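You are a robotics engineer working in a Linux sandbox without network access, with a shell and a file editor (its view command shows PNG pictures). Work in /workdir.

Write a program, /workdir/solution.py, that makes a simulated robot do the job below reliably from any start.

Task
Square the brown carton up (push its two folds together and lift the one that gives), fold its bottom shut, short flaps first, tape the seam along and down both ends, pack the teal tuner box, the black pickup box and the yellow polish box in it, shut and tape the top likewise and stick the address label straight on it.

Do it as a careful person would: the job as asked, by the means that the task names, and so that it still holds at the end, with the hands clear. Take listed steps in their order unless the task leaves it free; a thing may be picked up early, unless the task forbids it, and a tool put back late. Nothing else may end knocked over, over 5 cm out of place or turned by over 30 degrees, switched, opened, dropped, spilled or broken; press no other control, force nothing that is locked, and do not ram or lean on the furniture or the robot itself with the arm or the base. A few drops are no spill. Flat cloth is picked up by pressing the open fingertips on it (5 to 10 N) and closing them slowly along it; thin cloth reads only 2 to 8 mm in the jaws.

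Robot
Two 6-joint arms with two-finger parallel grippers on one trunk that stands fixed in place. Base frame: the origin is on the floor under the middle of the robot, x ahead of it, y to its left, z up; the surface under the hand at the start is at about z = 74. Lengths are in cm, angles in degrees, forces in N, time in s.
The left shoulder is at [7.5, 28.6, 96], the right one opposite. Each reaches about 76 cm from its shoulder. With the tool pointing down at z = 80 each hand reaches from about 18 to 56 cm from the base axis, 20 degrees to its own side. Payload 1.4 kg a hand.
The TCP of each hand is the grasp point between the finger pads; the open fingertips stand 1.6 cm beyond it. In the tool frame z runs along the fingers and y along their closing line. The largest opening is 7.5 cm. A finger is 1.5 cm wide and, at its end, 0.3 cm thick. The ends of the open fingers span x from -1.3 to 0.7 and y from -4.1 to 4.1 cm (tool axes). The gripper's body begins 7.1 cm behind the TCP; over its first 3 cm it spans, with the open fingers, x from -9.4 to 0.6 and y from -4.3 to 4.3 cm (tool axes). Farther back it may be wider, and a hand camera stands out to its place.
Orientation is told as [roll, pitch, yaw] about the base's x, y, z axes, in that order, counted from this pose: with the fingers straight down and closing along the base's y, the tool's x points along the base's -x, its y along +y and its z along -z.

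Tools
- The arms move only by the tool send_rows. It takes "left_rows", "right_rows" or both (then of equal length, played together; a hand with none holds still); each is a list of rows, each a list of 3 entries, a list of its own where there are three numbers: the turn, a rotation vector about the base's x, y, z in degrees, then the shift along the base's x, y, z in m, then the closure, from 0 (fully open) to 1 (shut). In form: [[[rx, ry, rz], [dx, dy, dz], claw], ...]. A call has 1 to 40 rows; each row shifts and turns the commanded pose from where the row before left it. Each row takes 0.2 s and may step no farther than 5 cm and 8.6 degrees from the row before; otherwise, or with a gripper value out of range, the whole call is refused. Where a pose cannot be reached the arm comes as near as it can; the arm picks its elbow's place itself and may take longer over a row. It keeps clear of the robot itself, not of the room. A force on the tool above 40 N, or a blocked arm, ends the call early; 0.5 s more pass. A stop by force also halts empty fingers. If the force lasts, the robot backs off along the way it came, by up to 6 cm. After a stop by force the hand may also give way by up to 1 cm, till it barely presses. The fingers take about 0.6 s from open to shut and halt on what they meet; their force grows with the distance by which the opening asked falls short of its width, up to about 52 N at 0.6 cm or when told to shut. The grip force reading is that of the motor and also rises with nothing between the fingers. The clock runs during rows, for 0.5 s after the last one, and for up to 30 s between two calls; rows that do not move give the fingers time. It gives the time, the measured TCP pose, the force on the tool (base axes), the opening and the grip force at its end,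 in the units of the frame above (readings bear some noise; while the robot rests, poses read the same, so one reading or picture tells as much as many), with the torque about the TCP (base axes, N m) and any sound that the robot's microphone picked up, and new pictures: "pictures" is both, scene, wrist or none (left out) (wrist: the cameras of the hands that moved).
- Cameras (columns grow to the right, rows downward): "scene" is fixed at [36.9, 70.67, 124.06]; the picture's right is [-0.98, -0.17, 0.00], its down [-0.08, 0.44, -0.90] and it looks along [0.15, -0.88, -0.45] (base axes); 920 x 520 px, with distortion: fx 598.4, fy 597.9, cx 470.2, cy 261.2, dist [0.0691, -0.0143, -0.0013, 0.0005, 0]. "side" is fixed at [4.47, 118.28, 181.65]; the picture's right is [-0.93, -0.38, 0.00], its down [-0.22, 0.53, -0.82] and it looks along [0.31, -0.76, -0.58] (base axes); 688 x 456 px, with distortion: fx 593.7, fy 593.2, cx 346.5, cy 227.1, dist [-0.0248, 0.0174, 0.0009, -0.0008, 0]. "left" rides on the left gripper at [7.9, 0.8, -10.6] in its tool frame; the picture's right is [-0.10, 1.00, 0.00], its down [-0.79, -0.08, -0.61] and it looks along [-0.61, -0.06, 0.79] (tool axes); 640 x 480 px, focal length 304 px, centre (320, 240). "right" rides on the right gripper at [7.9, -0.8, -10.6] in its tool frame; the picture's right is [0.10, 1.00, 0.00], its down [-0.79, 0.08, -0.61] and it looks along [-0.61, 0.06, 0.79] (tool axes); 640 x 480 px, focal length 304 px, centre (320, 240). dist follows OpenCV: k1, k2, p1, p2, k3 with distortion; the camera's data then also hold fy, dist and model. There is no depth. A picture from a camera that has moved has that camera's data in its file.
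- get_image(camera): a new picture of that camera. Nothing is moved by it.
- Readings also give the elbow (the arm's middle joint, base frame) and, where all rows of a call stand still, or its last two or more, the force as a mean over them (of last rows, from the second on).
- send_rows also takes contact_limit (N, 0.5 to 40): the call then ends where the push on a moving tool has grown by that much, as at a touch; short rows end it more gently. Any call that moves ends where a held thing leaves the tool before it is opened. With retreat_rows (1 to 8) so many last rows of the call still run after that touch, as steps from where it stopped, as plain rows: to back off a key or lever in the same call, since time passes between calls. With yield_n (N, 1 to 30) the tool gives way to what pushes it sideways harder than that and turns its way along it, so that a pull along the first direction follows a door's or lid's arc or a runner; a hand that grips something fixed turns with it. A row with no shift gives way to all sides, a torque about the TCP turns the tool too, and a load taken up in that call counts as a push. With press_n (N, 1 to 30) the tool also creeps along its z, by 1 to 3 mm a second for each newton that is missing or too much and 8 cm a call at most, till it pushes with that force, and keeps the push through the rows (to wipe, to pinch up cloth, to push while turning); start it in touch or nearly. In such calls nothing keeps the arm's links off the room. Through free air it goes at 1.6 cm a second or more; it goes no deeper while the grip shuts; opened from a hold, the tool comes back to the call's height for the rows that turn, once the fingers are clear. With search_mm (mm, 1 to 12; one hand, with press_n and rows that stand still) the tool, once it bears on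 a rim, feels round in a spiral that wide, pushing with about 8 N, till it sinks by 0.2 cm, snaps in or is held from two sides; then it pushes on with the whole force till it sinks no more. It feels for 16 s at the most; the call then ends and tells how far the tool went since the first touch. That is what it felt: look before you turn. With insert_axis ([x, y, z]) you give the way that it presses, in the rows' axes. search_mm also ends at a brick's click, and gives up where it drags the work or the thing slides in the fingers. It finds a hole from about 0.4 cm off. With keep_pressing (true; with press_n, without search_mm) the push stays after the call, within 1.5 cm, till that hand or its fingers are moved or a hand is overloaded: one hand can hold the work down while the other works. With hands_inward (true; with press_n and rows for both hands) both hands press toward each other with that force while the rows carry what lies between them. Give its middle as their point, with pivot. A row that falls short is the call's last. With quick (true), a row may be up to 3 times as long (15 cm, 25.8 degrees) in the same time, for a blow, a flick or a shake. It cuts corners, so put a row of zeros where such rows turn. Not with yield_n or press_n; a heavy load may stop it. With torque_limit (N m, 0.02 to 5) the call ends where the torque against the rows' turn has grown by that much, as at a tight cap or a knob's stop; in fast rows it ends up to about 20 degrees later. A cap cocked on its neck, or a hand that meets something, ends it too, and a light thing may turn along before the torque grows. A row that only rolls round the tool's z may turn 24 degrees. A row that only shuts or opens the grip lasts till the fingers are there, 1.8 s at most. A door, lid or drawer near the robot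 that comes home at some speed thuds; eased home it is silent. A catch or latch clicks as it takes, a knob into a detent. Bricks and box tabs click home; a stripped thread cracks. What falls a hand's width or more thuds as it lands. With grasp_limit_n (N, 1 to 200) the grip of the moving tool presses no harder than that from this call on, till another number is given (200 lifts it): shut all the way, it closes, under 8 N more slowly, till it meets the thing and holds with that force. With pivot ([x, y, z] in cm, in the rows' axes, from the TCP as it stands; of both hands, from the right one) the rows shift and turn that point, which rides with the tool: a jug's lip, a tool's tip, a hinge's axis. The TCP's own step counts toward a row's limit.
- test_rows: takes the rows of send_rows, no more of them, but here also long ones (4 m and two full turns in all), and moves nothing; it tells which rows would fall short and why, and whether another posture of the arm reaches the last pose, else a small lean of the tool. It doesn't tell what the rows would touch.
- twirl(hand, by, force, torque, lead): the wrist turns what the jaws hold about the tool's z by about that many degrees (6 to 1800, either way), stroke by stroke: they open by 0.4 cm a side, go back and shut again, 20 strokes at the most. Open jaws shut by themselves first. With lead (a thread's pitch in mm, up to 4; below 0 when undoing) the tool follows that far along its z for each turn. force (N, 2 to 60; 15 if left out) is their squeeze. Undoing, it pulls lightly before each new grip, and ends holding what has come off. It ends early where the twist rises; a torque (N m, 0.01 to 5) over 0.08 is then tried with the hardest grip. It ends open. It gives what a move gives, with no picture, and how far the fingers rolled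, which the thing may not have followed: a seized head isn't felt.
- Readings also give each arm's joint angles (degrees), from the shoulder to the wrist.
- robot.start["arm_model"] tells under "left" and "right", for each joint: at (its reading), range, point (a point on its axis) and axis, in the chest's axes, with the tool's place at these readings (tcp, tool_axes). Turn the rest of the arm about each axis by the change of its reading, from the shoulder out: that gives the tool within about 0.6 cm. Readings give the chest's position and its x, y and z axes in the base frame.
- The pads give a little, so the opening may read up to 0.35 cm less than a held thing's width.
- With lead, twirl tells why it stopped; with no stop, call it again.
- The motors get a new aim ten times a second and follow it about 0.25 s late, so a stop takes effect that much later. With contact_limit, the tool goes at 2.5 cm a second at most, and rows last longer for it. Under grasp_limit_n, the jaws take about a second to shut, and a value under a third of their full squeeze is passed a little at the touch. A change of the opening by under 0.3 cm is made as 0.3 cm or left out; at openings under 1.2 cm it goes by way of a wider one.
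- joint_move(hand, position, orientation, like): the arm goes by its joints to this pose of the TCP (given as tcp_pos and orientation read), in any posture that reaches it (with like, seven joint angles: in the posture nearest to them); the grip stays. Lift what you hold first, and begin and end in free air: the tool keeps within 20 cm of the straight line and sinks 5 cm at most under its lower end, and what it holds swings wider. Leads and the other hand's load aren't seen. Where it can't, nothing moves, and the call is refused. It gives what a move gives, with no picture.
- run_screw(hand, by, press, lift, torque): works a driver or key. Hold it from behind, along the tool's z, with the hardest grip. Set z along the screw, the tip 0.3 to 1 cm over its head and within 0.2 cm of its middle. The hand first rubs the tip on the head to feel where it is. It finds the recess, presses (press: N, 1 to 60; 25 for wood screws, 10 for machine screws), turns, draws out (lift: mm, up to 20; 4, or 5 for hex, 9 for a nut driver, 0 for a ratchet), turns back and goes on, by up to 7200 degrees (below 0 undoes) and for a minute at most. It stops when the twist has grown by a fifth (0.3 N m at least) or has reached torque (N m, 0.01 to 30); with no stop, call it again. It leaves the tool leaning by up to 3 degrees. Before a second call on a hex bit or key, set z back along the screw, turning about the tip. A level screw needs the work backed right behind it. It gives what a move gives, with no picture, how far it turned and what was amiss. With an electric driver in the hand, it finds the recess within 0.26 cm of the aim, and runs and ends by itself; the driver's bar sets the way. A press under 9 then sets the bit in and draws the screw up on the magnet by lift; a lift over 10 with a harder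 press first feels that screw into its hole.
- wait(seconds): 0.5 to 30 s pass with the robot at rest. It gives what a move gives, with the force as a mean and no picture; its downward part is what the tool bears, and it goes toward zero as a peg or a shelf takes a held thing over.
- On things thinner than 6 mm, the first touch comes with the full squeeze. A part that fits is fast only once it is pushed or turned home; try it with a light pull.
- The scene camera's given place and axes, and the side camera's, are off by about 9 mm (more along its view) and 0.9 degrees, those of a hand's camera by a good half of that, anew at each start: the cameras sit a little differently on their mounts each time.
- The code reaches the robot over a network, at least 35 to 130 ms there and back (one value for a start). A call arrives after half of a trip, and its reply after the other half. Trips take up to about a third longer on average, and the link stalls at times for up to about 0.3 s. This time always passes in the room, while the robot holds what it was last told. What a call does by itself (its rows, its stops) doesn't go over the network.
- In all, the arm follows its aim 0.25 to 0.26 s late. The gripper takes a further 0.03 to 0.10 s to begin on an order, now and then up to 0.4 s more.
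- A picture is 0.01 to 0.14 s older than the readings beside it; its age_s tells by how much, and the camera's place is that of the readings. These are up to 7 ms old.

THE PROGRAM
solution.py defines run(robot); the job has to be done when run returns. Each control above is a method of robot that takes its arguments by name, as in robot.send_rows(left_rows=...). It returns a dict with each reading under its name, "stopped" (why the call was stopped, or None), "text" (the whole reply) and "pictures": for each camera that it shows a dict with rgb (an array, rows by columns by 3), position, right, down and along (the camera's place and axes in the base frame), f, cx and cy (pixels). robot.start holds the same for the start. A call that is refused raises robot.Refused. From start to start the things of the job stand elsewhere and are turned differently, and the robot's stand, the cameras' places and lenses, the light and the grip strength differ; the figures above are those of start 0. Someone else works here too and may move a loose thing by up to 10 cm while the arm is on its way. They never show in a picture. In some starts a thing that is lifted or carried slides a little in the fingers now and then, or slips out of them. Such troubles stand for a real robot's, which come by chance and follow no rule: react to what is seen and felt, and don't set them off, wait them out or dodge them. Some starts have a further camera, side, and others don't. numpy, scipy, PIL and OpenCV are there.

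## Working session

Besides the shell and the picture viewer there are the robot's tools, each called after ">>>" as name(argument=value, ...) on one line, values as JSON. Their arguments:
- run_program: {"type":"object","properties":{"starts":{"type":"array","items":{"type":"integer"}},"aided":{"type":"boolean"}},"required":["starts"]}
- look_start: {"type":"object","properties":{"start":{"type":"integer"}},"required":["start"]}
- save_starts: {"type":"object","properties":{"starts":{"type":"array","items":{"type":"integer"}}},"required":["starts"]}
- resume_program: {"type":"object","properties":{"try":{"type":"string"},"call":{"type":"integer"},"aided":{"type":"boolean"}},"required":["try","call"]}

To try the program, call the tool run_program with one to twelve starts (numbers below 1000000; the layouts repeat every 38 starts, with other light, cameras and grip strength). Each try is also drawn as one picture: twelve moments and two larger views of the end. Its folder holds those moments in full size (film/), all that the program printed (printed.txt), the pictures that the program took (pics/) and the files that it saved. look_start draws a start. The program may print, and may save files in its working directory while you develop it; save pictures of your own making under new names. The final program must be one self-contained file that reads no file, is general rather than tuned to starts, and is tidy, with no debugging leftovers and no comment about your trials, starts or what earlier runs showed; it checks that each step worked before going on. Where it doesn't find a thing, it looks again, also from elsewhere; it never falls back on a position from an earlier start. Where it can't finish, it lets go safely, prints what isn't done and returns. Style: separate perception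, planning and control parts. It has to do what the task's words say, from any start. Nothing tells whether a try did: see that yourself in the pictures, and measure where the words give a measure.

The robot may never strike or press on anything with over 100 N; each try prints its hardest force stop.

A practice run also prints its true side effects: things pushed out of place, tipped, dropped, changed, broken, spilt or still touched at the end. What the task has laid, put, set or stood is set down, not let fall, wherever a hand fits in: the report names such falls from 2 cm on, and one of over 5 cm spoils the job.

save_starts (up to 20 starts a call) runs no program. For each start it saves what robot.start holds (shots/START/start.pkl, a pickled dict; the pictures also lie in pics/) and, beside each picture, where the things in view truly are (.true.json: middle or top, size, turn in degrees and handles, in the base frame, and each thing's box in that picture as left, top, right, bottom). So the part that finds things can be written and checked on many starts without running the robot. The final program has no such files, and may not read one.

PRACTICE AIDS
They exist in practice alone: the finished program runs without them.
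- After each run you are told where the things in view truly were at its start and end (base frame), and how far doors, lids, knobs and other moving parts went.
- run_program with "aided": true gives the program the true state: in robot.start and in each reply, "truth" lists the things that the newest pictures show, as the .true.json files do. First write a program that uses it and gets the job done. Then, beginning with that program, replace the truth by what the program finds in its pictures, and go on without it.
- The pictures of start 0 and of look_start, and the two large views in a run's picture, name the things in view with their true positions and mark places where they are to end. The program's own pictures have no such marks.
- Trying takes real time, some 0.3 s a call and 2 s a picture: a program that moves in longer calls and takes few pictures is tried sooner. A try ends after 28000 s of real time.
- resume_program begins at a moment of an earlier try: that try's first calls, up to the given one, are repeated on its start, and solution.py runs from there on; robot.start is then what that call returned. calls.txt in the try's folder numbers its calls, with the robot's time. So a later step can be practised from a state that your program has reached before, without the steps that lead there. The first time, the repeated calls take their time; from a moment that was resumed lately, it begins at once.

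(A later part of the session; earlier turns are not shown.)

```bash
cd /workdir; cat src/f_plan.py src/g_ctl.py
```

```text
# ---------------------------------------------------------------- planning: room for the arms

JOINT_STIFFNESS = vec(330, 380, 400, 18, 11.5, 11.5)
JOINT_GIVE = np.degrees(1 / JOINT_STIFFNESS) + GEAR_GIVE
WAY_LOW, WAY_HIGH = vec(-90, -50, 30, -85, 6, -114), vec(130, 114, 171, 85, 174, 114)


class Trouble(Exception):
    """A step could not be done."""


class Aim:
    """Where a tool is to be, with what force one of its points is to push there, and how wide its jaws stand."""

    def __init__(self, pose, push=(0, 0, 0), point=FINGERTIP, gap=None):
        self.pose, self.push, self.point, self.gap = pose, np.array(push, float), np.array(point, float), gap

    @classmethod
    def at(cls, place, axes, point=FINGERTIP, push=(0, 0, 0), gap=None):
        return cls(Pose(place - axes @ point, axes), push, point, gap)

    @property
    def place(self):
        return self.pose(self.point)

    def changed(self, **parts):
        return Aim(**{**vars(self), **parts})

    def away(self, shift):
        """The same aim, shifted and pushing on nothing."""
        return self.changed(pose=self.pose.shifted(shift), push=(0, 0, 0))

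    def toward(self, other, s):
        def between(a, b):
            return a + s * (b - a)

        gap = other.gap if self.gap is None or other.gap is None else between(self.gap, other.gap)
        return Aim.at(between(self.place, other.place), self.pose.toward(other.pose, s).R, between(self.point, other.point),
                      between(self.push, other.push), gap)

    def posture(self, hand, load=None):
        return Posture(hand, inverse(hand, self.pose), self.gap or 0.0, load)

    def margin(self, hand):
        """Degrees by which the joints stay inside their ranges, also with what they have to be commanded on for the push."""
        margin = joint_margin(hand, self.pose)
        if margin < 0 or not self.push.any():
            return margin
        q = inverse(hand, self.pose)
        q = q + joint_torques(hand, q, self.push, self.place) * JOINT_GIVE
        return min(margin, (q - JOINT_LOW).min() + 3, (JOINT_HIGH - q).min() + 3)


class Room:
    """The obstacles round the arms, and free ways between them."""

    def __init__(self):
        self.blocks = {"robot": [Block(Pose((-2, 0, 86)), (37, 120, 7)), Block(Pose((0, 0, 100)), (12, 12, 120))],
                       "table": [Block(Pose((60, 0, TABLE_Z - 20)), (200, 200, 40))]}
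        self.random = np.random.default_rng(0)

    def put(self, name, pose):
        self.blocks[name] = [block.on(pose) for block in THINGS[name].blocks]

    def having(self, name, blocks):
        """Another room, in which one thing takes up other blocks."""
        room = Room()
        room.blocks = {**self.blocks, name: blocks}
        return room

    def bound(self, table, leaflet, gun):
        """Notes the wall at the table's right end, the instruction board, and the other work that lies beyond the tape gun."""
        near, right, _ = table.corners()[0]
        beyond = Pose((near + 33, gun.p[1] + 59, TABLE_Z))
        self.blocks["surroundings"] = [Block(Pose((50, right - 21, 100)), (200, 40, 200)), Block(beyond, (66, 100, 8)),
                                       Block(leaflet @ LEAFLET.pose @ Pose(X * 3), LEAFLET.size + X * 6),
                                       Block(beyond @ LEAFLET.pose @ Pose(X * 3), (6, 100, 30))]

    def obstacles(self, ignore=()):
        return [block for name, blocks in self.blocks.items() if name not in ignore for block in blocks]

    def space(self, points, ignore=()):
        """Least distance of some points from what stands on and about the table."""
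        return float(min(block.distances(points).min() for block in self.obstacles(("table", *ignore))))

    def clearance(self, posture, other=None, ignore=(), touched=()):
        """Least distance of an arm from the obstacles, itself and the other arm. Fingertips may meet touched blocks."""
        points, radii = posture.outline[:, :3], posture.outline[:, 3]
        gaps = [(block.distances(points) - radii).min() for block in self.obstacles(ignore)]
        for block in touched:
            distances = block.distances(points) - radii
            distances[:len(FINGER_TAPER)] = np.where(FINGER_TAPER > 10, 10, distances[:len(FINGER_TAPER)] * FINGER_TAPER)
            gaps.append(distances.min())
        gaps.append(ball_gap(posture.front, posture.upper_arm) - 1.5)
        if other is not None:
            gaps.append(ball_gap(posture.bulk, other.bulk))
        return float(min(gaps))

    def ease(self, hand, aim, other=None, load=None, ignore=(), touched=()):
        """How well an arm takes an aim: its clearance in cm, or less where a joint nears its end."""
        reach = aim.margin(hand) / 5
        if reach < 0.6:
            return reach - 5
        room = self.clearance(aim.posture(hand, load), other, ignore, touched)
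        return min(reach, room, 3.0) + 0.05 * min(reach, 7.0) + 0.05 * min(room, 6.0)

    def rank(self, hand, options, others=None, load=None, ignore=(), touched=None, least=0.8, enough=4.0):
        """Of options (penalty, aims in a list or in named stages) the one that the arm takes with most ease: that ease and its aims."""
        best, chosen = -math.inf, (-math.inf, None)
        for penalty, stages in options:
            worst, aims = enough, sum(stages.values(), []) if isinstance(stages, dict) else stages
            for k in sorted(range(len(aims)), key=lambda k: -abs(2 * k - len(aims))):
                if worst - penalty <= best or worst < least:
                    break
                other = others[k] if isinstance(others, list) else others
                worst = min(worst, self.ease(hand, aims[k], other, load, ignore, touched[k] if touched else ()))
            if worst - penalty > best and worst >= least:
                best, chosen = worst - penalty, (worst, stages)
        return chosen

    def choose(self, hand, options, *others, **conditions):
        aims = self.rank(hand, options, *others, **conditions)[1]
        if aims is None:
            raise Trouble(f"the {hand} hand has no room to work")
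        return aims

    def route(self, hand, start, goal, gap, other=None, load=None, ignore=()):
        """Joint angles of the corners of a free way from start to goal; it keeps a margin, less so near its ends."""
        def room_at(q):
            return self.clearance(Posture(hand, q, gap, load), other, ignore)

        def free(a, b, margin):
            count = int(np.abs(b - a).max() / 3) + 1
            for k in sorted(range(1, count + 1), key=lambda k: -(k & -k)):
                q = a + (b - a) * k / count
                if room_at(q) < min([margin] + [have + margin / 30 * np.abs(q - end).max() for end, have in ends]):
                    return False
            return True

        ends = [(q, room_at(q) - 0.2) for q in (start, goal)]
        for margin in (2.5, 1.4, 0.6):
            way = self.explore(hand, start, goal, functools.partial(free, margin=margin))
            if way:
                return way
        raise Trouble(f"no free way for the {hand} arm")

    def explore(self, hand, start, goal, free):
        """Grows a tree of free steps from each end till they meet."""
        if free(start, goal):
            return [goal]
        trees = [[(start, None)], [(goal, None)]]
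        for attempt in range(1000):
            tree, facing = trees[attempt % 2], trees[1 - attempt % 2]
            if attempt % 4 < 2:
                node = tree[self.random.integers(len(tree))]
                target = inverse(hand, forward(hand, node[0]).shifted(self.random.normal((0, 0, 5), 4)))
            else:
                target = start + (goal - start) * self.random.random() + self.random.normal(size=6) * (15 + attempt / 20)
                node = min(tree, key=lambda item: np.linalg.norm(item[0] - target))
                target = node[0] + (target - node[0]) * self.random.choice((0.3, 1.0))
            if target is None or (np.clip(target, WAY_LOW, WAY_HIGH) != target).any() or not free(node[0], target):
                continue
            tree.append((target, node))
            nearest = min(facing, key=lambda item: np.linalg.norm(item[0] - target))
            if free(target, nearest[0]):
                way = self.branch(tree[-1])[::-1] + self.branch(nearest)
                return self.shortened(way[::-1] if attempt % 2 else way, free)[1:]
        return None

    @staticmethod
    def branch(node):
        return [node[0]] + (Room.branch(node[1]) if node[1] else [])

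    @staticmethod
    def shortened(way, free):
        for _ in range(5):
            k = 1
            while k < len(way) - 1:
                nearer = (2 * way[k] + way[k - 1] + way[k + 1]) / 4
                if free(way[k - 1], way[k + 1]):
                    del way[k]
                    continue
                if free(way[k - 1], nearer) and free(nearer, way[k + 1]):
                    way[k] = nearer
                k += 1
        return way


# ---------------------------------------------------------------- control: moving the arms

OTHER = {"left": "right", "right": "left"}
JOINT_LAG = vec(0.07, 0.12, 0.08, 0.33, 0.27, 0.32)
JOINT_DROOP = vec(-0.07, 0.13, -0.02, -0.04, -0.05, -0.05)


class Arms:
    """Moves both arms in true coordinates, by way of their models."""

    def __init__(self, robot, room):
        self.robot, self.room, self.reply = robot, room, robot.start
        self.models = {hand: ArmModel(hand) for hand in SIDE}
        self.opening = {hand: self.gap(hand) for hand in SIDE}
        self.load = {hand: None for hand in SIDE}
        self.weight = {hand: (0.0, FINGERTIP) for hand in SIDE}
        self.command, self.aim, self.trim, self.lag = {}, {}, {}, {}
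        for hand in SIDE:
            self.rebase(hand)

    def rebase(self, hand):
        """Takes the place where an arm stands as its command."""
        self.command[hand] = Pose(self.reply[hand + "_tcp_pos"], from_rpy(self.reply[hand + "_orientation"]))
        self.aim[hand] = Aim(self.pose(hand), gap=self.opening[hand])
        self.trim[hand], self.lag[hand] = np.zeros(6), np.zeros(6)

    def recalibrate(self, models):
        self.models = models
        for hand in SIDE:
            self.aim[hand] = Aim(self.pose(hand), gap=self.opening[hand])

    def readings(self, hand):
        return np.delete(np.array(self.reply[hand + "_joint angles"], float), 2)

    def pose(self, hand):
        return self.models[hand].tool(self.readings(hand))

    def gap(self, hand):
        return float(self.reply[hand + "_finger_gap"])

    def force(self, hand):
        return np.array(self.reply[hand + "_force"], float)

    def posture(self, hand):
        return Posture(hand, inverse(hand, self.pose(hand)), self.gap(hand), self.load[hand])

    def carrying(self, hand, q):
        weight, middle = self.weight[hand]
        return joint_torques(hand, q, Z * weight, forward(hand, q)(middle))

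    def commands_for(self, hand, track):
        """The poses to command so that the soft, rubbing joints follow a list of aims."""
        commands, last = [self.command[hand]], self.models[hand].readings(self.aim[hand].pose)
        for aim in track:
            q = self.models[hand].readings(aim.pose)
            if q is None or last is None:
                raise Trouble(f"a place is out of the {hand} arm's reach")
            self.lag[hand], last = np.clip(self.lag[hand] + q - last, -JOINT_LAG, JOINT_LAG), q
            torques = joint_torques(hand, q, aim.push, forward(hand, q)(aim.point)) + self.carrying(hand, q)
            q = q + torques * JOINT_GIVE + self.lag[hand] + self.trim[hand] - JOINT_DROOP
            commands.append(forward(hand, np.clip(q, JOINT_LOW + 0.7, JOINT_HIGH - 0.7)))
        return commands

    def play(self, tracks, **options):
        """Plays lists of aims, one aim a row. Returns whether all rows ran."""
        commands = {hand: self.commands_for(hand, track) for hand, track in tracks.items()}
        rows = {hand: [] for hand in tracks}
        for k in range(len(next(iter(tracks.values())))):
            steps = {hand: (poses[k + 1].p - poses[k].p, rotvec(poses[k + 1].R @ poses[k].R.T)) for hand, poses in commands.items()}
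            parts = int(max(max(np.linalg.norm(shift) / 4.8, np.linalg.norm(spin) / 8.3) for shift, spin in steps.values())) + 1
            for hand, (shift, spin) in steps.items():
                if tracks[hand][k].gap is not None:
                    self.opening[hand] = tracks[hand][k].gap
                claw = float(np.clip(1 - self.opening[hand] / FULL_GAP, 0, 1))
                rows[hand] += [[(spin / parts).tolist(), (shift / parts / 100).tolist(), claw]] * parts
        count = len(next(iter(rows.values())))
        calls = math.ceil(count / 40)
        for k in range(calls):
            part = slice(k * count // calls, (k + 1) * count // calls)
            self.reply = self.robot.send_rows(**{hand + "_rows": rows[hand][part] for hand in rows}, **options)
            if self.reply["stopped"] or "out of reach" in self.reply["text"]:
                for hand in tracks:
                    self.opening[hand] = FULL_GAP * (1 - rows[hand][part][0][2])
                    self.rebase(hand)
                return False
        for hand, track in tracks.items():
            self.command[hand], self.aim[hand] = commands[hand][-1], track[-1].changed(gap=self.opening[hand])
        return True

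    def move(self, goals, pace=2.5, rest=0, **options):
        """Moves along straight lines through a pose or aim, or a list of them, for each hand; pace is in cm a row."""
        goals = {hand: [g if isinstance(g, Aim) else Aim(g) for g in (goal if isinstance(goal, list) else [goal])]
                 for hand, goal in goals.items()}
        tracks = {hand: [self.aim[hand]] for hand in goals}
        for k in range(max(map(len, goals.values()))):
            legs = {hand: (tracks[hand][-1], aims[min(k, len(aims) - 1)]) for hand, aims in goals.items()}
            length = max(max(a.pose.gap(b.pose)[0], a.pose.gap(b.pose)[1] / 3, np.linalg.norm(a.push - b.push) / 5)
                         for a, b in legs.values())
            count = max(1, math.ceil(length / pace))
            for hand, (a, b) in legs.items():
                tracks[hand] += [a.toward(b, (n + 1) / count) for n in range(count)]
        return self.play({hand: track[1:] + track[-1:] * rest for hand, track in tracks.items()}, **options)

    def grip(self, hand, gap, **options):
        return self.play({hand: [self.aim[hand].changed(gap=gap)] * 2}, **options)

    def withdraw(self, hand, distance):
        """Draws a hand back along its fingers."""
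        aim = self.aim[hand]
        return self.move({hand: aim.away(-aim.pose.R[:, 2] * distance)}, 2.0)

    def travel(self, hand, goal, ignore=(), pace=4.0):
        """Takes one arm to an aim by a free way."""
        if joint_margin(hand, goal.pose) < 1:
            raise Trouble(f"a place is out of the {hand} arm's reach")
        for _ in range(2):
            way = [inverse(hand, self.aim[hand].pose)]
            way += self.room.route(hand, way[0], inverse(hand, goal.pose), max(self.gap(hand), goal.gap or 0),
                                   self.posture(OTHER[hand]), self.load[hand], ignore)
            track = []
            for a, b in zip(way, way[1:]):
                shift, spin = forward(hand, a).gap(forward(hand, b))
                count = math.ceil(max(shift * 1.1, spin / 1.9, np.abs(b - a).max() / 2) / pace + 0.01)
                track += [Aim(forward(hand, a + (b - a) * (n + 1) / count)) for n in range(count)]
            track[len(track) // 3:] = [aim.changed(gap=goal.gap) for aim in track[len(track) // 3:]]
            self.trim[hand] = np.zeros(6)
            if self.play({hand: track + [goal]}):
                return
        raise Trouble(f"the {hand} arm was stopped on its way")

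    def place(self, hand):
        return self.pose(hand)(self.aim[hand].point)

    def miss(self, hand):
        return self.place(hand) - self.aim[hand].place

    def relax(self, hand):
        """Stops a hand's push, where it is."""
        self.move({hand: self.aim[hand].away(self.miss(hand))}, 1.0)

    def strain(self, hand):
        q = self.readings(hand)
        carried = np.degrees(self.carrying(hand, q) / JOINT_STIFFNESS)
        return inverse(hand, self.command[hand]) - q - carried - self.trim[hand] - self.lag[hand] + JOINT_DROOP

    def felt(self, hand):
        """The force with which the tool pushes, from how far the joints give way."""
        q = self.readings(hand)
        give = [np.degrees(joint_torques(hand, q, axis, forward(hand, q)(self.aim[hand].point)) / JOINT_STIFFNESS) for axis in (X, Y, Z)]
        return np.linalg.lstsq((np.array(give) / JOINT_LAG).T, self.strain(hand) / JOINT_LAG, rcond=None)[0]

    def settle(self, *hands, within=0.15):
        """Makes up for what is left of the joints' friction and of a load's weight, in free air."""
        for _ in range(3):
            off = [hand for hand in hands if np.linalg.norm(self.miss(hand)) > within]
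            if not off:
                return
            for hand in off:
                miss = inverse(hand, self.aim[hand].pose) - inverse(hand, self.pose(hand))
                self.trim[hand] = np.clip(self.trim[hand] + 0.7 * miss, -3, 3)
            self.play({hand: [self.aim[hand]] for hand in off})

    def look(self, hand, slack=9):
        picture = self.robot.get_image(camera=hand)["pictures"][hand]
        in_the_way = np.vstack([self.posture(OTHER[hand]).bulk, self.posture(hand).upper_arm])
        return View(hand, picture, self.readings(hand), self.gap(hand), self.models[hand], in_the_way, slack)
```

```bash
cd /workdir; cat src/f2_asquare.py src/f2_clamp.py src/h1_carton.py
```

```text
# ---------------------------------------------------------------- planning: squaring the carton

SHORT_WALL = RIGHT_FOLD - CREASE
TIP_HEIGHTS = (0.9, 1.15, 0.65, 1.0)
OVERBENT = 135
CLEAR_OF_ROBOT = 17.5
OVERRUN = 2.5
FOLD_GRIPS = sorted((abs(offset) / 12 + abs(tilt - 12) / 80, offset, tilt) for offset in (0, -2, 2, -3.6, 3.6) for tilt in (0, 12, 24, 36))


def stop_stages(found, flat, slide, offset, tilt):
    """The shut left hand's aims: leaning outward, its tip backs the left fold and later shoves the carton along."""
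    def aim(x, z, lean=30, ahead=0, down=0, share=0.0, frame=flat):
        axes = frame.R @ turn(X, tilt) @ turn(Y, -lean) @ tool_axes(-Z, -Y)
        corner = vec(-0.3 + np.sign(tilt), 0, 1.6)
        return Aim.at(frame(LEFT_FOLD + slide * share + x, offset, z), axes, corner, frame.R @ vec(ahead, 0, -down), 0.0)

    backing = aim(-0.3, 0, down=7)
    return {"above": [aim(-1.2, 8, frame=found)], "beside": [aim(-0.9, 0.45, frame=found)],
            "drag": [aim(-0.3, 0.35, ahead=ahead, frame=frame) for ahead, frame in ((0, found), (3, found), (3, flat), (0, flat))],
            "squeeze": [aim(-0.3, 0.35), backing], "pop": [backing],
            "raise": [backing, backing, aim(-0.3, 1.3, 33, 8), aim(-0.3, 1.3, 35, 8, share=0.36), aim(-0.3, 1.3, 39, 8, share=0.72),
                      aim(-0.3, 1.0, 43, 8, share=1), aim(-0.3, 0.7, 43, 8, share=1)],
            "leave": [aim(-2, 2.5, 45, share=1), aim(-8, 9, 40, share=1), aim(-14, 17, 30, share=1)]}


def lift_stages(found, flat, slide, offset, tilt, tip):
    """The open right hand's aims: the tip of its outer finger squeezes and lifts the right fold, then both fingers bend it over."""
    def aim(x, z, lean=18, squeeze=0, down=0, share=0.0, pitch=0.0, deep=0.0, frame=flat):
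        axes = frame.R @ turn(X, tilt + pitch * max(0, 25 - tilt)) @ turn(Y, lean) @ tool_axes(-Z, -Y)
        corner = vec(0.7 if tilt or pitch else -0.3, -FULL_GAP / 2, 1.6 - deep)
        push = unit(vec(LEFT_FOLD - x, 0, -z)) * squeeze - Z * down
        return Aim.at(frame(x + slide * share, offset, z), axes, corner, frame.R @ push, FULL_GAP)

    def arc(angle, lean, squeeze=0, down=0, share=1.0, pitch=1.0, deep=0.0):
        x, _, z = vec(CREASE + 0.1, 0, CARD) + turn(Y, -angle) @ X * SHORT_WALL
        return aim(x, z, lean, squeeze, down, share, pitch, deep)

    beside = aim(RIGHT_FOLD + 0.6, tip, frame=found)
    return {"above": [beside.away(Z * 7)], "beside": [beside],
            "drag": [aim(RIGHT_FOLD, tip, 18, squeeze, frame=frame) for squeeze, frame in ((0, found), (3, found), (3, flat), (0, flat))],
            "squeeze": [aim(RIGHT_FOLD + 0.3, tip)] * 2 + [aim(RIGHT_FOLD, tip), aim(RIGHT_FOLD, tip, 18, 8)],
            "pop": [aim(RIGHT_FOLD, tip + 2.5, 18, squeeze) for squeeze in (10, 18, 26)]
            + [arc(22, 18, 18, 0, 0, 0, 0.3), arc(34, 18, 12, 0, 0, 0, 0.4)],
            "raise": [arc(48, 18, 6, 0, 0, 0, 0.45), arc(62, 18, 3, 0, 0, 0, 0.5), arc(62, 17, 9, 0, 0, 0.3, 0.2),
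                      arc(72, 15, 9, 0, 0.36, 0.6, 0.2), arc(86, 12, 9, 0, 0.72, 0.9, 0.2), arc(100, 8, 9, deep=0.2), arc(102, -4, 9, 8)],
            "leave": [arc(102, -4, 4, 10)],
            "again": [arc(82, -4).away(flat.R @ vec(1, 0, 4)), arc(82, -4).away(flat.R[:, 0]), arc(86, -4, 0, 8), arc(100, -4, 0, 10)],
            "bend": [arc(angle, -4, 0, 10) for angle in (112, 125, 135, 142)],
            "release": [arc(angle, -4, 0, down) for angle, down in ((130, 6), (115, 4), (100, 2))]
            + [arc(90, -4).away(flat.R @ vec(out, 0, up)) for out, up in ((0, 0.3), (3.5, 0.5), (4, 5))]}


def plan_bending(room, flat):
    """The right hand's aims that bend the open tube over once more."""
    options = ((cost, {name: aims for name, aims in lift_stages(flat, flat, 0, *grip, 1).items() if name in ("again", "bend", "release")})
               for cost, *grip in FOLD_GRIPS)
    return room.choose("right", options, ignore=[CARTON], least=0.0, enough=1.2)


def plan_squaring(room, found, tip):
    """Both hands' aims for each stage of squaring, and the frame of the front wall afterwards."""
    conditions = dict(ignore=(CARTON, "table"), least=-1.0, enough=1.2)
    best, plan = -math.inf, None
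    for slide, aside in itertools.product(sorted(range(4, 13, 2), key=lambda slide: abs(found(slide + OVERRUN, 0, 0)[1] - 1)), (0, 1.5)):
        tube = lying_tube(found @ Pose(X * slide), OVERBENT).blocks()
        corners = np.vstack([line(*block.corners()[[0, 3, 7, 4, 0]]) for block in tube])
        drag = found.R[:, 0] * aside + X * max(0, CLEAR_OF_ROBOT - corners[corners[:, 2] > TABLE_Z + 8, 0].min())
        flat = found.shifted(drag)
        left = room.rank("left", ((cost, stop_stages(found, flat, slide, *grip)) for cost, *grip in FOLD_GRIPS), **conditions)
        right = room.rank("right", ((cost, lift_stages(found, flat, slide, *grip, tip)) for cost, *grip in FOLD_GRIPS), **conditions)
        ease = min(left[0], right[0], room.space(corners + drag, [CARTON]) - 0.3) - aside / 3
        if ease > best + 0.15:
            best, plan = ease, ({"left": left[1], "right": right[1]}, flat @ Pose(X * (slide + OVERRUN)))
        if best > 0.5:
            break
    if best < -1.2:
        raise Trouble("there is no room to square the carton")
    return plan


# ---------------------------------------------------------------- planning: carrying the carton between both hands

CLAMP_FORCE = 9.0
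END_FACE = WALL_HALF[0] + CARD / 2
SIDE_FACE = WALL_HALF[1] + CARD / 2


def clamp_options(hand, lines):
    """Ways for a shut hand to press on an end wall while the line between the hands (x) goes through a list of poses."""
    inward = -SIDE[hand] * X
    stations = ([(lines[0], out, 0) for out in (3, 0.6, -0.1)] + [(line, 0, CLAMP_FORCE) for line in lines]
                + [(lines[-1], out, 0) for out in (0, 3)])
    for lean, side, twist in itertools.product((38, 46, 30, 54), range(-75, 76, 15), range(0, 360, 15)):
        axes = turn(X, side) @ turn(Y, -SIDE[hand] * lean) @ tool_axes(inward, Y) @ turn(Z, twist)
        facing = inward @ axes
        if facing[0] > 0.25:
            corner = vec(0.7, 0.25 * np.sign(facing[1]), 1.6)
            yield abs(lean - 38) / 60 + 1.5 * abs(facing[1]) + 4 * max(0, 0.5 - facing[0]), [
                Aim.at(line(-inward * (END_FACE + out)), line.R @ axes, corner, line.R @ inward * force, 0.0) for line, out, force in stations]


def plan_clamp(room, lines):
    """Both hands' aims for a list of lines between them. They keep out of the space in which the carton may turn."""
    touched = [[Block(line, (2 * END_FACE, 30, 30))] for line in lines[:1] * 3 + lines + lines[-1:] * 2]
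    return {hand: room.choose(hand, clamp_options(hand, lines), ignore=[CARTON], touched=touched, least=0.5, enough=2.0) for hand in SIDE}


def level(pose, across, height):
    """A level line along a pose's x, at a distance across it and a height over the table."""
    place = pose(0, across, 0)
    return Pose((*place[:2], TABLE_Z + height), turn(Z, pose.yaw))


def stand_up_lines(tube, goal):
    """The lying tube, taken near its bottom end, swings upright as it is lifted. The tube's y points to that end."""
    return ([level(tube, 4.2, height) for height in (7.5, 13, 17, 19.8)]
            + [level(tube, 4.2, 19.8).toward(level(goal, 0.8, 19.8), 0.5), level(goal, 0.8, 19.8), level(goal, 0.8, 17.3)])


def shift_lines(below, carton, goal):
    return [level(carton.toward(goal, s), 0, below + 3 + lift) for s, lift in ((0, 0), (0, 1.2), (0.5, 1.2), (1, 1.2), (1, 0))]


def turn_over_lines(carton, goal):
    """The carton, taken low and to one side, rolls over as it is lifted, and is let down about the edge of its bottom."""
    rising = ((2, 9.1), (0.5, 11.5), (-1.5, 13.2), (-2.5, 14), (-2.5, 15.5))
    sinking = ((10, 15.5), (7.5, 13.7), (3.6, 12.8), (0.4, 11.2), (-2, 9.3))
    return [level(carton, *station) for station in rising] + [level(goal, *station) for station in sinking]


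def outline(block):
    return Shape().solid(block, None, 3.0).rims


def plan_carry(room, make_lines, start, goal, below):
    """Takes the carton from a level frame as far toward another as arms and room allow. Returns the aims and the frame reached."""
    for share in (1, 0.8, 0.6, 0.4, 0.2, 0):
        reached = start.toward(goal, share)
        if share and room.space(outline(standing(reached, below).hull()), [CARTON]) < 1.2:
            continue
        try:
            return plan_clamp(room, make_lines(start, reached)), reached
        except Trouble:
            continue
    raise Trouble("the hands have no room to take the carton")


# ---------------------------------------------------------------- control: squaring and carrying the carton

SQUARE_ENOUGH = 4.5


class Skill:
    def __init__(self, eyes):
        self.eyes, self.arms, self.room = eyes, eyes.arms, eyes.room

    def spread(self):
        """How far apart the points are with which the two hands work."""
        return float(np.linalg.norm(self.arms.place("left") - self.arms.place("right")))


class Squaring(Skill):
    """Opens the flat carton to a square tube."""

    def square(self):
        """Returns the frame of the front wall, on which the tube lies."""
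        arms = self.arms
        for tip in TIP_HEIGHTS:
            stages, after = self.approach(tip)

            def go(stage, pace, hands=SIDE):
                arms.move({hand: stages[hand][stage] for hand in hands}, pace)

            go("beside", 1.2)
            arms.settle(*SIDE, within=0.1)
            if np.linalg.norm(stages["left"]["drag"][0].place - stages["left"]["drag"][-1].place) > 0.5:
                go("drag", 0.5)
            go("squeeze", 0.35)
            go("pop", 0.5)
            if 33.5 < self.spread() < 37.2:
                break
            self.give_up(stages)
        else:
            raise Trouble("its fold does not give")
        go("raise", 0.9)
        go("leave", 2.0)
        go("bend", 1.0, ["right"])
        go("release", 1.0, ["right"])
        return after

    def true_up(self, flat):
        """Bends the tube over again while it leans. Returns the level frame under its middle."""
        for tries_left in (2, 1, 0):
            flat, shear = self.eyes.tube(flat)
            if shear < SQUARE_ENOUGH or not tries_left:
                break
            stages = plan_bending(self.room, flat)
            self.arms.travel("right", stages["again"][0])
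            for aims in (stages["again"][1:] + stages["bend"], stages["release"]):
                self.arms.move({"right": aims}, 1.0)
        if abs(shear) > 3 * SQUARE_ENOUGH:
            raise Trouble("it does not stay square")
        return flat @ Pose(X * WALL_HALF[1] * math.sin(math.radians(shear)))

    def approach(self, tip):
        for _ in range(4):
            stages, after = plan_squaring(self.room, self.eyes.places[CARTON], tip)
            for hand in SIDE:
                self.arms.travel(hand, stages[hand]["above"][0])
            if self.eyes.stays(CARTON, *SIDE):
                return stages, after
        raise Trouble("it does not stay in its place")

    def give_up(self, stages):
        """Lowers a fold that has not given, or lets go of one that has slipped, and lifts both hands off."""
        arms, held = self.arms, stages["right"]["squeeze"][-1]
        if self.spread() > 37.2:
            arms.move({"right": [held.changed(push=held.push / 2), stages["right"]["squeeze"][0]]}, 0.8)
        for hand in SIDE:
            arms.relax(hand)
        arms.move({hand: arms.aim[hand].away(Z * 6) for hand in SIDE}, 1.2)


class Carrying(Skill):
    """Moves the carton by pressing it between both hands."""

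    def clamp(self, aims):
        """Returns whether the hands held the carton all the way."""
        arms = self.arms

        def go(part, pace):
            arms.move({hand: aims[hand][part] for hand in SIDE}, pace)

        for hand in SIDE:
            arms.travel(hand, aims[hand][0])
        go(1, 1.2)
        arms.settle(*SIDE)
        go(slice(2, 4), 0.4)
        held = max(np.linalg.norm(arms.miss(hand)) for hand in SIDE) < 1.5
        for k in range(4, len(aims["left"]) - 2, 2):
            if held:
                go(slice(k, min(k + 2, len(aims["left"]) - 2)), 1.0)
                held = self.spread() > 2 * END_FACE - 1.7
        arms.move({hand: [aim.away(-unit(aim.push) * out) for out in (0, 3)] for hand, aim in arms.aim.items()}, 0.7)
        return held

    def stand_up(self, lying, goal):
        """Tries to set the lying tube on its top end. Returns whether it stands."""
        aims, reached = plan_carry(self.room, stand_up_lines, lying @ Pose(R=turn(Z, 180)), goal, OPEN_HEIGHT)
        if not self.clamp(aims):
            return False
        self.eyes.expect(standing(reached, OPEN_HEIGHT))
        self.eyes.standing()
        return True

    def shift(self, goal, flaps=(0, 0)):
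        """Brings the standing carton to a level frame."""
        eyes = self.eyes
        for _ in range(4):
            start, below = eyes.carton.ground, eyes.carton.below
            shift, spin = start.gap(goal)
            if shift < 1.2 and spin < 3:
                return
            aims, reached = plan_carry(self.room, functools.partial(shift_lines, below), start, goal, below)
            if self.clamp(aims):
                eyes.expect(standing(reached, below))
            eyes.standing(flaps)

    def turn_over(self, goal):
        """Turns the carton from its open top on to its shut bottom."""
        for _ in range(3):
            aims, reached = plan_carry(self.room, turn_over_lines, self.eyes.carton.ground, goal, SHUT_HEIGHT)
            if self.clamp(aims):
                self.eyes.expect(standing(reached, SHUT_HEIGHT))
                return self.eyes.standing()
            self.eyes.standing((90, 90))
        raise Trouble("the hands do not get hold of it")
```

```bash
cd /workdir; cat src/g_eyes.py src/e_things.py src/e_fit.py
```

```text
# ---------------------------------------------------------------- control: looking

SURVEY = ((34, -30, 100, -10, -5, 40), (36, -28, 104, -30, 15, 70), (48, -12, 98, 10, -25, 60), (28, -6, 90, -30, -15, 80),
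          (42, -4, 96, 0, -45, 15), (44, -26, 98, 0, -35, -10), (34, -12, 104, 0, -18, 0), (32, -2, 96, 10, -20, -55),
          (34, 0, 108, 20, 10, -65), (36, -24, 90, 30, 15, -90), (32, -28, 106, 20, 0, -90), (42, -22, 106, 10, -20, -40))
UNSEEN = [Block(Pose((60, 0, TABLE_Z + 4)), (200, 200, 10)), Block(Pose((50, -62, 100)), (200, 40, 200)),
          Block(Pose((50, 0, TABLE_Z), turn(Y, 24)) @ Pose((10, 0, 14)), (20, 200, 30))]
SIGHT = unit(vec(0, -0.3, 1))


def mirrored(hand, x, y, z, roll, pitch, yaw, gap=None):
    """An aim that is given for the right hand, for either hand."""
    s = -SIDE[hand]
    return Aim(Pose((x, s * y, z), from_rpy((s * roll, pitch, s * yaw))), gap=gap)


REST = {hand: mirrored(hand, 30, -32, 104, 0, -20, 0) for hand in SIDE}


def sight_options(hand, mount, target, distance, heading, drop, gap, here):
    """Ways to get a target into the free part of the hand's picture, seen about along a heading and from a height angle."""
    upright = tool_axes(SIGHT, X).T
    for swing, more, roll, back in itertools.product((0, -20, 20, -40, 40, -60, 60), (0, 12, -12, 25), range(-90, 91, 30), (0, 5)):
        way = turn(Z, heading + swing) @ turn(Y, drop + more) @ X
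        axes = tool_axes(way, turn(Z, heading + swing) @ Y) @ turn(Z, roll) @ upright
        pose = Pose(target - way * (distance + back), axes) @ mount.inv()
        yield abs(swing) / 50 + abs(more) / 25 + back / 10 + here.gap(pose)[1] / 200, [Aim(pose, gap=gap)]


class Eyes:
    """Takes pictures with the hands' cameras and keeps track of where the things are."""

    def __init__(self, arms):
        self.arms, self.room = arms, arms.room
        self.places, self.table, self.carton = {}, None, None

    def survey(self):
        """Looks over the table from many sides, learns the arms' errors from the pictures and finds the things."""
        arms, views = self.arms, []
        self.room.blocks["surroundings"] = UNSEEN
        for hand in SIDE:
            arms.travel(hand, REST[hand])
        for hand in SIDE:
            for spot in SURVEY:
                arms.travel(hand, mirrored(hand, *spot, FULL_GAP))
                views.append(arms.look(hand, slack=31))
            arms.travel(hand, REST[hand])
        arms.recalibrate(calibrate(views, match_features(views)))
        self.table = find_table(views)
        for name, thing in THINGS.items():
            self.note(name, find(thing, views, self.table) or self.seek(name))
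        self.room.bound(self.table, find_leaflet(views, self.table), self.places[GUN])

    def note(self, name, pose):
        self.places[name] = pose
        self.room.put(name, pose)
        return pose

    def forget(self, name):
        self.places.pop(name, None)
        self.room.blocks.pop(name, None)

    def screens(self, *shown):
        return self.room.obstacles(("table", "surroundings", *shown))

    def look_at(self, hand, target, distance, heading=None, drop=52):
        """A view of a place; unless a heading is given, from the hand's own side."""
        arms = self.arms
        heading = Pose(R=tool_axes(Z, target - arm_base(hand))).yaw if heading is None else heading
        options = sight_options(hand, arms.models[hand].mount, target, distance, heading, drop, arms.opening[hand], arms.pose(hand))
        aims = self.room.choose(hand, sorted(options, key=lambda option: option[0]), arms.posture(OTHER[hand]), arms.load[hand], least=2.0, enough=2.6)
        arms.travel(hand, aims[0])
        return arms.look(hand)

    def seek(self, name):
        """Looks over the whole table for a thing, with whichever hands are free to."""
        views = []
        hands = sorted(SIDE, key=lambda hand: (hand == "left") != (name == GUN))
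        for hand in (hand for hand in hands if self.arms.aim[hand].push @ Z > -1):
            for x, y in ((35, 32), (55, 28), (45, 5), (30, 12)):
                try:
                    views.append(self.look_at(hand, vec(x, SIDE[hand] * y, TABLE_Z), 34))
                except Trouble:
                    continue
            self.arms.travel(hand, REST[hand])
            pose = find(THINGS[name], views, self.table, self.screens(name)) if views else None
            if pose:
                return pose
        raise Trouble(f"the {name} is not to be seen")

    def locate(self, name, views):
        """Where a thing lies now: near where it was, as some views show, or else wherever further looks find it."""
        thing, last = THINGS[name], self.places[name]
        fit = Fit(thing.shape, views, self.screens(name))
        pose = fit.search(last, 1, 5)
        if fit.agreement(pose)[0] > 1.25 * SOUND_FIT:
            return self.note(name, pose)
        hand = views[0].hand
        wider = [self.look_at(hand, last.p, 32, heading) for heading in (None, 60 * SIDE[hand])]
        return self.note(name, find(thing, views + wider, self.table, self.screens(name)) or self.seek(name))

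    def stays(self, name, *hands):
        """Whether a thing still lies where it was, as the hands see it from where they are."""
        last, before = self.places[name], [self.arms.aim[hand] for hand in hands]
        shift, spin = last.gap(self.locate(name, [self.arms.look(hand) for hand in hands]))
        if shift < 0.9 and spin < 4:
            self.note(name, last)
        return self.places[name] is last and all(aim is self.arms.aim[hand] for aim, hand in zip(before, hands))

    def refresh(self, name, hand):
        """Looks at a thing that a hand has just let go of."""
        self.locate(name, [self.arms.look(hand)])

    def inspect(self, build, guess, flaps=(0, 0), hands=tuple(SIDE), shears=(0, -10, 10)):
        """Looks at the opened carton, which build makes for a shear in a level frame. Returns that frame and the shear."""
        middle, views = (guess @ build(0).pose).p, []
        for distance, heading, reach, swing in ((36, 50, 3, 10), (42, 10, 12, 40)):
            views += [self.look_at(hand, middle, distance, -SIDE[hand] * heading) for hand in hands]
            pose, shear, agreement = fit_carton(build, guess, views, flaps, self.screens(CARTON), reach, swing, shears)
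            if agreement > SOUND_CARTON:
                return pose, shear
        raise Trouble("the carton is not as it should be")

    def expect(self, carton, above=OPEN_HEIGHT):
        self.places.pop(CARTON, None)
        self.carton, self.room.blocks[CARTON] = carton, [carton.hull(above)]
        return carton

    def tube(self, flat):
        """The frame of the lying carton's front wall, and its shear."""
        self.expect(lying_tube(flat, 90))
        flat, shear = self.inspect(lambda shear: lying_tube(Pose(), 90 - shear), flat, shears=(0, -12, 12, 24, 36))
        self.expect(lying_tube(flat, 90 - shear))
        return flat, shear

    def standing(self, flaps=(0, 0), **ways):
        """The carton, which stands about where it was expected."""
        below, above = self.carton.below, SHUT_HEIGHT + FLAP * max(0, math.cos(math.radians(np.hstack(flaps).min())))
        self.expect(self.carton, above)
        frame, shear = self.inspect(functools.partial(standing, Pose(), below), self.carton.ground, flaps, **ways)
        return self.expect(standing(frame, below, shear), above)


# ---------------------------------------------------------------- perception: how the things look, and where they lie

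def ring(middle, radius, spacing=1.0):
    count = max(6, int(2 * math.pi * radius / spacing))
    return np.array([middle + turn(Z, 360 * k / count) @ X * radius for k in range(count + 1)])


def line(*corners, spacing=1.0):
    corners = np.array(corners, float)
    legs = [np.linspace(a, b, max(1, round(np.linalg.norm(b - a) / spacing)), endpoint=False) for a, b in zip(corners, corners[1:])]
    return np.vstack(legs + [corners[-1:]])


def flat_carton_shape():
    """The flat carton's upper layer; the frame lies on the table under the middle of the front wall."""
    shape = Shape()
    shape.curve(line((-11, -4.7, 0.6), (-11, 4.7, 0.6))).curve(line((27, -5.1, 1.2), (27, 5.1, 1.2)))
    for s in (1, -1):
        shape.curve(line((-10.7, s * 4.7, 0.6), (-10.7, s * 12.8, 0.6), (4.7, s * 12.8, 1.2), (4.7, s * 5.1, 1.2), spacing=1.2))
        shape.curve(line((5.3, s * 5.1, 1.2), (5.3, s * 13.2, 1.2), (26.7, s * 13.2, 1.2), (26.7, s * 5.1, 1.2), spacing=1.2))
    return shape.paint([(x, y, 1.0) for x in np.linspace(-9, 25, 8) for y in (-11, -4, 4, 11)], "card")


def gun_shape():
    top, shape = Z * 2.5, Shape()
    shape.blocks = [Block(Pose(ROLL), (7.6, 7.6, 4.8)), Block(Pose(ROLL, turn(Z, 45)), (7.6, 7.6, 4.8))]
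    for middle, radius in ((ROLL, 5.4), (ROLL, 3.7), (ROLLER, ROLLER_RADIUS)):
        shape.curve(ring(middle + top, radius))
    for middle, radius, tint in ((ROLL, 4.6, "tape"), (ROLL, 2.4, "red"), (ROLLER, 0.5, "dark")):
        shape.paint(ring(middle + top, radius, 1.5)[1:], tint)
    return shape.solid(Block(Pose((-8.7, HANDLE_Y, 0)), (12.7, 2.0, 2.7)), "red")


def label_shape():
    return Shape().solid(Block(Pose(), LABEL_SIZE), "white", 0.8).solid(FEEDER, "dark", 1.3)


class Thing:
    """Something that lies level: its looks, the space it takes, the height of its frame, and the headings that it may have."""

    def __init__(self, shape, blocks, height, headings):
        self.shape, self.blocks, self.height, self.headings = shape, blocks or shape.blocks, TABLE_Z + height, headings


THINGS = {CARTON: Thing(flat_carton_shape(), [FLAT_CARTON], 0, range(-150, -29, 3)),
          GUN: Thing(gun_shape(), GUN_BLOCKS, GUN_WIDTH / 2, range(0, 360, 8)),
          LABEL: Thing(label_shape(), None, LABEL_HEIGHT, range(0, 360, 12)),
          **{name: Thing(Shape().solid(Block(Pose(), size), tint, 0.8), None, size[2] / 2, range(0, 180, 12))
             for (name, size), tint in zip(BOXES.items(), ("teal", "dark", "yellow"))}}
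SOUND_FIT = 0.2
SOUND_CARTON = 0.07
MAP_STEP = 0.6
MAP_PLACES = np.stack(np.meshgrid(np.arange(8, 85, MAP_STEP), np.arange(-62, 58, MAP_STEP), [0], indexing="ij"), axis=-1)[:, :, 0]


def level_maps(views, height):
    """Seen from above at a height: how well the views agree on each tint, and on an edge in each direction."""
    tints, edges, seen = 0, 0, 2.0
    for view in views:
        pixels = view.project(MAP_PLACES + Z * height)
        tint = view.read(view.tints(), slice(None), pixels).astype(np.float32)
        tints, seen = tints + tint, seen + tint.any(axis=0)
        layers = []
        for k in range(EDGE_TURNS):
            run = view.project(MAP_PLACES + Z * height + turn(Z, 180 * k / EDGE_TURNS) @ X / 10) - pixels
            layers.append(view.read(view.edges(1), edge_turn(run), pixels))
        edges = edges + np.array(layers, np.float32)
    return tints / seen, edges / seen


def sightings(thing, views, table, count):
    """The likeliest poses of a thing anywhere on the table, from how its top matches the views."""
    shape = thing.shape
    top = shape.rims[:, 2].max()
    tints, edges = level_maps(views, thing.height + top - 0.2)
    rims, spots = shape.rims[:, 2] > top - 1.3, shape.spots[:, 2] > top - 1.3
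    reach = int(np.linalg.norm(shape.rims[:, :2], axis=1).max() / MAP_STEP) + 2
    tints = np.array([tint - cv2.blur(tint, (2 * reach, 2 * reach)) for tint in tints])
    layers = np.pad(np.concatenate([edges, tints / 2]), ((0, 0), (reach, reach), (reach, reach)))
    rows, columns = MAP_PLACES.shape[:2]
    scores = np.zeros((len(thing.headings), rows, columns), np.float32)
    for score, heading in zip(scores, thing.headings):
        runs = shape.runs[rims] @ turn(Z, heading).T
        kinds = np.r_[np.rint(np.arctan2(runs[:, 1], runs[:, 0]) / np.pi * EDGE_TURNS) % EDGE_TURNS, EDGE_TURNS + shape.tints[spots]]
        cells = np.rint(np.vstack([shape.rims[rims], shape.spots[spots]]) @ turn(Z, heading).T / MAP_STEP) + reach
        for kind, (i, j, _) in zip(kinds.astype(int), cells.astype(int)):
            score += layers[kind, i:i + rows, j:j + columns]
    scores[:, table.distances(MAP_PLACES + Z * (TABLE_Z - 5)) > -1] = -np.inf
    for _ in range(count):
        k, i, j = np.unravel_index(scores.argmax(), scores.shape)
        yield Pose(MAP_PLACES[i, j] + Z * thing.height, turn(Z, thing.headings[k]))
        scores[:, max(0, i - 5):i + 6, max(0, j - 5):j + 6] = -np.inf


def find(thing, views, table, screens=()):
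    """The pose of a thing that the views bear out best, or None."""
    best, found = SOUND_FIT, None
    for guess in sightings(thing, views, table, 6):
        fit = Fit(thing.shape, best_views(thing.shape, guess, views, 6), screens)
        pose = fit.search(guess, 1, 8)
        edges, tints = fit.agreement(pose)
        if edges > best and tints > -0.2:
            best, found = edges, pose
        if best > 1.5 * SOUND_FIT:
            break
    return found


def find_table(views):
    """The table's top, from its near edge and its right end."""
    edges, xs, ys = level_maps(views, TABLE_Z)[1], MAP_PLACES[:, 0, 0], MAP_PLACES[0, :, 1]
    near = xs[np.argmax(edges[EDGE_TURNS // 2][:, np.abs(ys) < 40].mean(axis=1) - 100 * ((xs < 12) | (xs > 42)))]
    right = ys[np.argmax(edges[0][(xs > near) & (xs < near + 45)].mean(axis=0) - 100 * (ys > -35))]
    return Block(Pose((near + 50, right + 100, TABLE_Z - 20)), (100, 200, 40))


def find_leaflet(views, table):
    """The pose of the foot of the instruction board that leans behind the carton."""
    shape, guess = Shape().solid(LEAFLET, "white", 1.5), Pose((table.corners()[0, 0] + 38, 0, TABLE_Z))
    return Fit(shape, best_views(shape, guess, views, 8)).search(guess, 14, 26)


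def carton_shape(carton, short=0.0, long=0.0):
    shape = Shape()
    for block in carton.blocks(short, long):
        shape.solid(block, None, 1.5)
    return shape


def fit_carton(build, guess, views, flaps, screens, reach, swing, shears):
    """Fits the carton that build makes for each shear. Returns its level frame, its shear and how well the views bear them out."""
    def fit(shear):
        return Fit(carton_shape(build(shear), *flaps), views, screens)

    _, pose, shear = max(((*fit(shear).polish(fit(shear).search(guess, reach, swing)), shear) for shear in shears), key=lambda item: item[0])
    for step in (4, 2, 1) if len(shears) > 1 else ():
        _, pose, shear = max(((*fit(near).polish(pose, ((0, 0.25), (0, 0.1))), near) for near in (shear, shear - step, shear + step)),
                             key=lambda item: item[0])
    return pose, shear, fit(shear).agreement(pose)[0]


# ---------------------------------------------------------------- perception: fitting shapes to pictures

class Shape:
    """What a thing looks like: solid blocks, points on its edges with their directions, and points of known tints."""

    def __init__(self):
        self.blocks = []
        self.rims, self.runs, self.spots, self.tints = np.zeros((0, 3)), np.zeros((0, 3)), np.zeros((0, 3)), np.zeros(0, int)

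    def curve(self, points):
        points = np.asarray(points, float)
        self.rims, self.runs = np.vstack([self.rims, (points[1:] + points[:-1]) / 2]), np.vstack([self.runs, np.diff(points, axis=0)])
        return self

    def paint(self, points, tint):
        if tint:
            self.spots, self.tints = np.vstack([self.spots, points]), np.append(self.tints, [list(TINTS).index(tint)] * len(points))
        return self

    def solid(self, block, tint, spacing=1.0):
        """Adds a block, its edges and the tint of its faces."""
        self.blocks.append(block)
        for axis in range(3):
            along, first, second = np.roll(np.diag(block.size / 2), -axis, axis=0)
            count = int(block.size[axis] / spacing + 0.5)
            for a, b in itertools.product((1, -1), repeat=2) if count else ():
                self.curve(block.pose(np.outer(np.linspace(-1, 1, count + 1), along) + a * first + b * second))
            counts = [int(2 * np.linalg.norm(half) / (2 * spacing) + 0.5) for half in (first, second)]
            face = [a * first + b * second for a, b in itertools.product(*[(np.arange(n) * 2 + 1 - n) / max(n, 1) for n in counts])]
            for side in (1, -1) if face else ():
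                self.paint(block.pose(np.array(face) + side * along), tint)
        return self

    def shown(self, view, pose, screens=()):
        """Which of the edge points and of the tinted points neither the thing itself nor other blocks hide from a camera."""
        points, eye = np.vstack([self.rims, self.spots]), pose.inv()(view.pose.p)
        hidden = np.zeros(len(points), bool)
        for block in self.blocks + [screen.on(pose.inv()) for screen in screens]:
            hidden |= block.crossed(points, eye)
        return ~hidden[:len(self.rims)], ~hidden[len(self.rims):]


class Fit:
    """Moves a shape in the plane of its x and y axes till it agrees best with some views."""

    def __init__(self, shape, views, screens=()):
        self.shape, self.views, self.screens = shape, views, screens

    def votes(self, view, pose, moves, level):
        """What a view holds at the edge points and at the tinted points, for each move (x, y, turn) from a pose."""
        rims, spots = self.shape.shown(view, pose, self.screens)
        points = np.vstack([self.shape.rims[rims], self.shape.spots[spots]]).astype(np.float32)
        seen = view.pose.inv() @ pose
        run = view.pixels(seen(self.shape.rims[rims] + self.shape.runs[rims] / 10)) - view.pixels(seen(self.shape.rims[rims]))
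        across = edge_turn(run)
        turns, which = np.unique(moves[:, 2], return_inverse=True)
        turned = np.array([points @ (seen.R @ turn(Z, angle)).T for angle in turns], np.float32)
        pixels = view.pixels(turned[which] + (moves[:, :2] @ seen.R.T[:2] + seen.p).astype(np.float32)[:, None])
        return (view.read(view.edges(level), across, pixels[:, :len(across)]),
                view.read(view.tints(), self.shape.tints[spots], pixels[:, len(across):]))

    def scores(self, pose, moves=np.zeros((1, 3)), level=0):
        votes = [self.votes(view, pose, moves, level) for view in self.views]
        return sum(edges.sum(axis=1) + 0.5 * tints.sum(axis=1) for edges, tints in votes) / 100

    def best_move(self, pose, shifts, turns, level):
        moves = np.array(list(itertools.product(shifts, shifts, turns)), float)
        scores = self.scores(pose, moves, level)
        x, y, angle = moves[scores.argmax()]
        return scores.max(), pose @ Pose((x, y, 0), turn(Z, angle))

    def polish(self, pose, stages=((1, 0.45), (0, 0.2), (0, 0.08))):
        lever = np.linalg.norm(self.shape.rims[:, :2], axis=1).mean()
        for level, step in stages:
            steps = np.array((0, -1, 1, -2, 2)) * step
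            score, pose = self.best_move(pose, steps, np.degrees(steps / lever), level)
        return score, pose

    def search(self, guess, reach, swing):
        """The best pose within some cm and degrees of a guess."""
        lever = np.linalg.norm(self.shape.rims[:, :2], axis=1).mean()
        turns = np.linspace(-swing, swing, 2 * math.ceil(math.radians(swing) * lever / 0.9) + 1)
        shifts = np.arange(-math.ceil(reach), math.ceil(reach) + 1)
        rough = sorted((self.best_move(guess @ Pose(R=turn(Z, angle)), shifts, [0], 2) for angle in turns), key=lambda item: -item[0])
        return max((self.polish(pose) for _, pose in rough[:4]), key=lambda item: item[0])[1]

    def agreement(self, pose):
        """How well the edges and the tints are borne out, from -1 to 1 each."""
        votes = [self.votes(view, pose, np.zeros((1, 3)), 0) for view in self.views]
        return [float(part.sum()) / 100 / (np.count_nonzero(part) + 10) for part in map(np.hstack, zip(*votes))]


def best_views(shape, pose, views, count):
    """Those views that show most of a shape, and from near."""
    def worth(view):
        return view.sees(pose(shape.rims)).sum() / max(np.linalg.norm(view.pose.p - pose.p), 25) ** 0.7

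    return sorted(views, key=worth, reverse=True)[:count]
```

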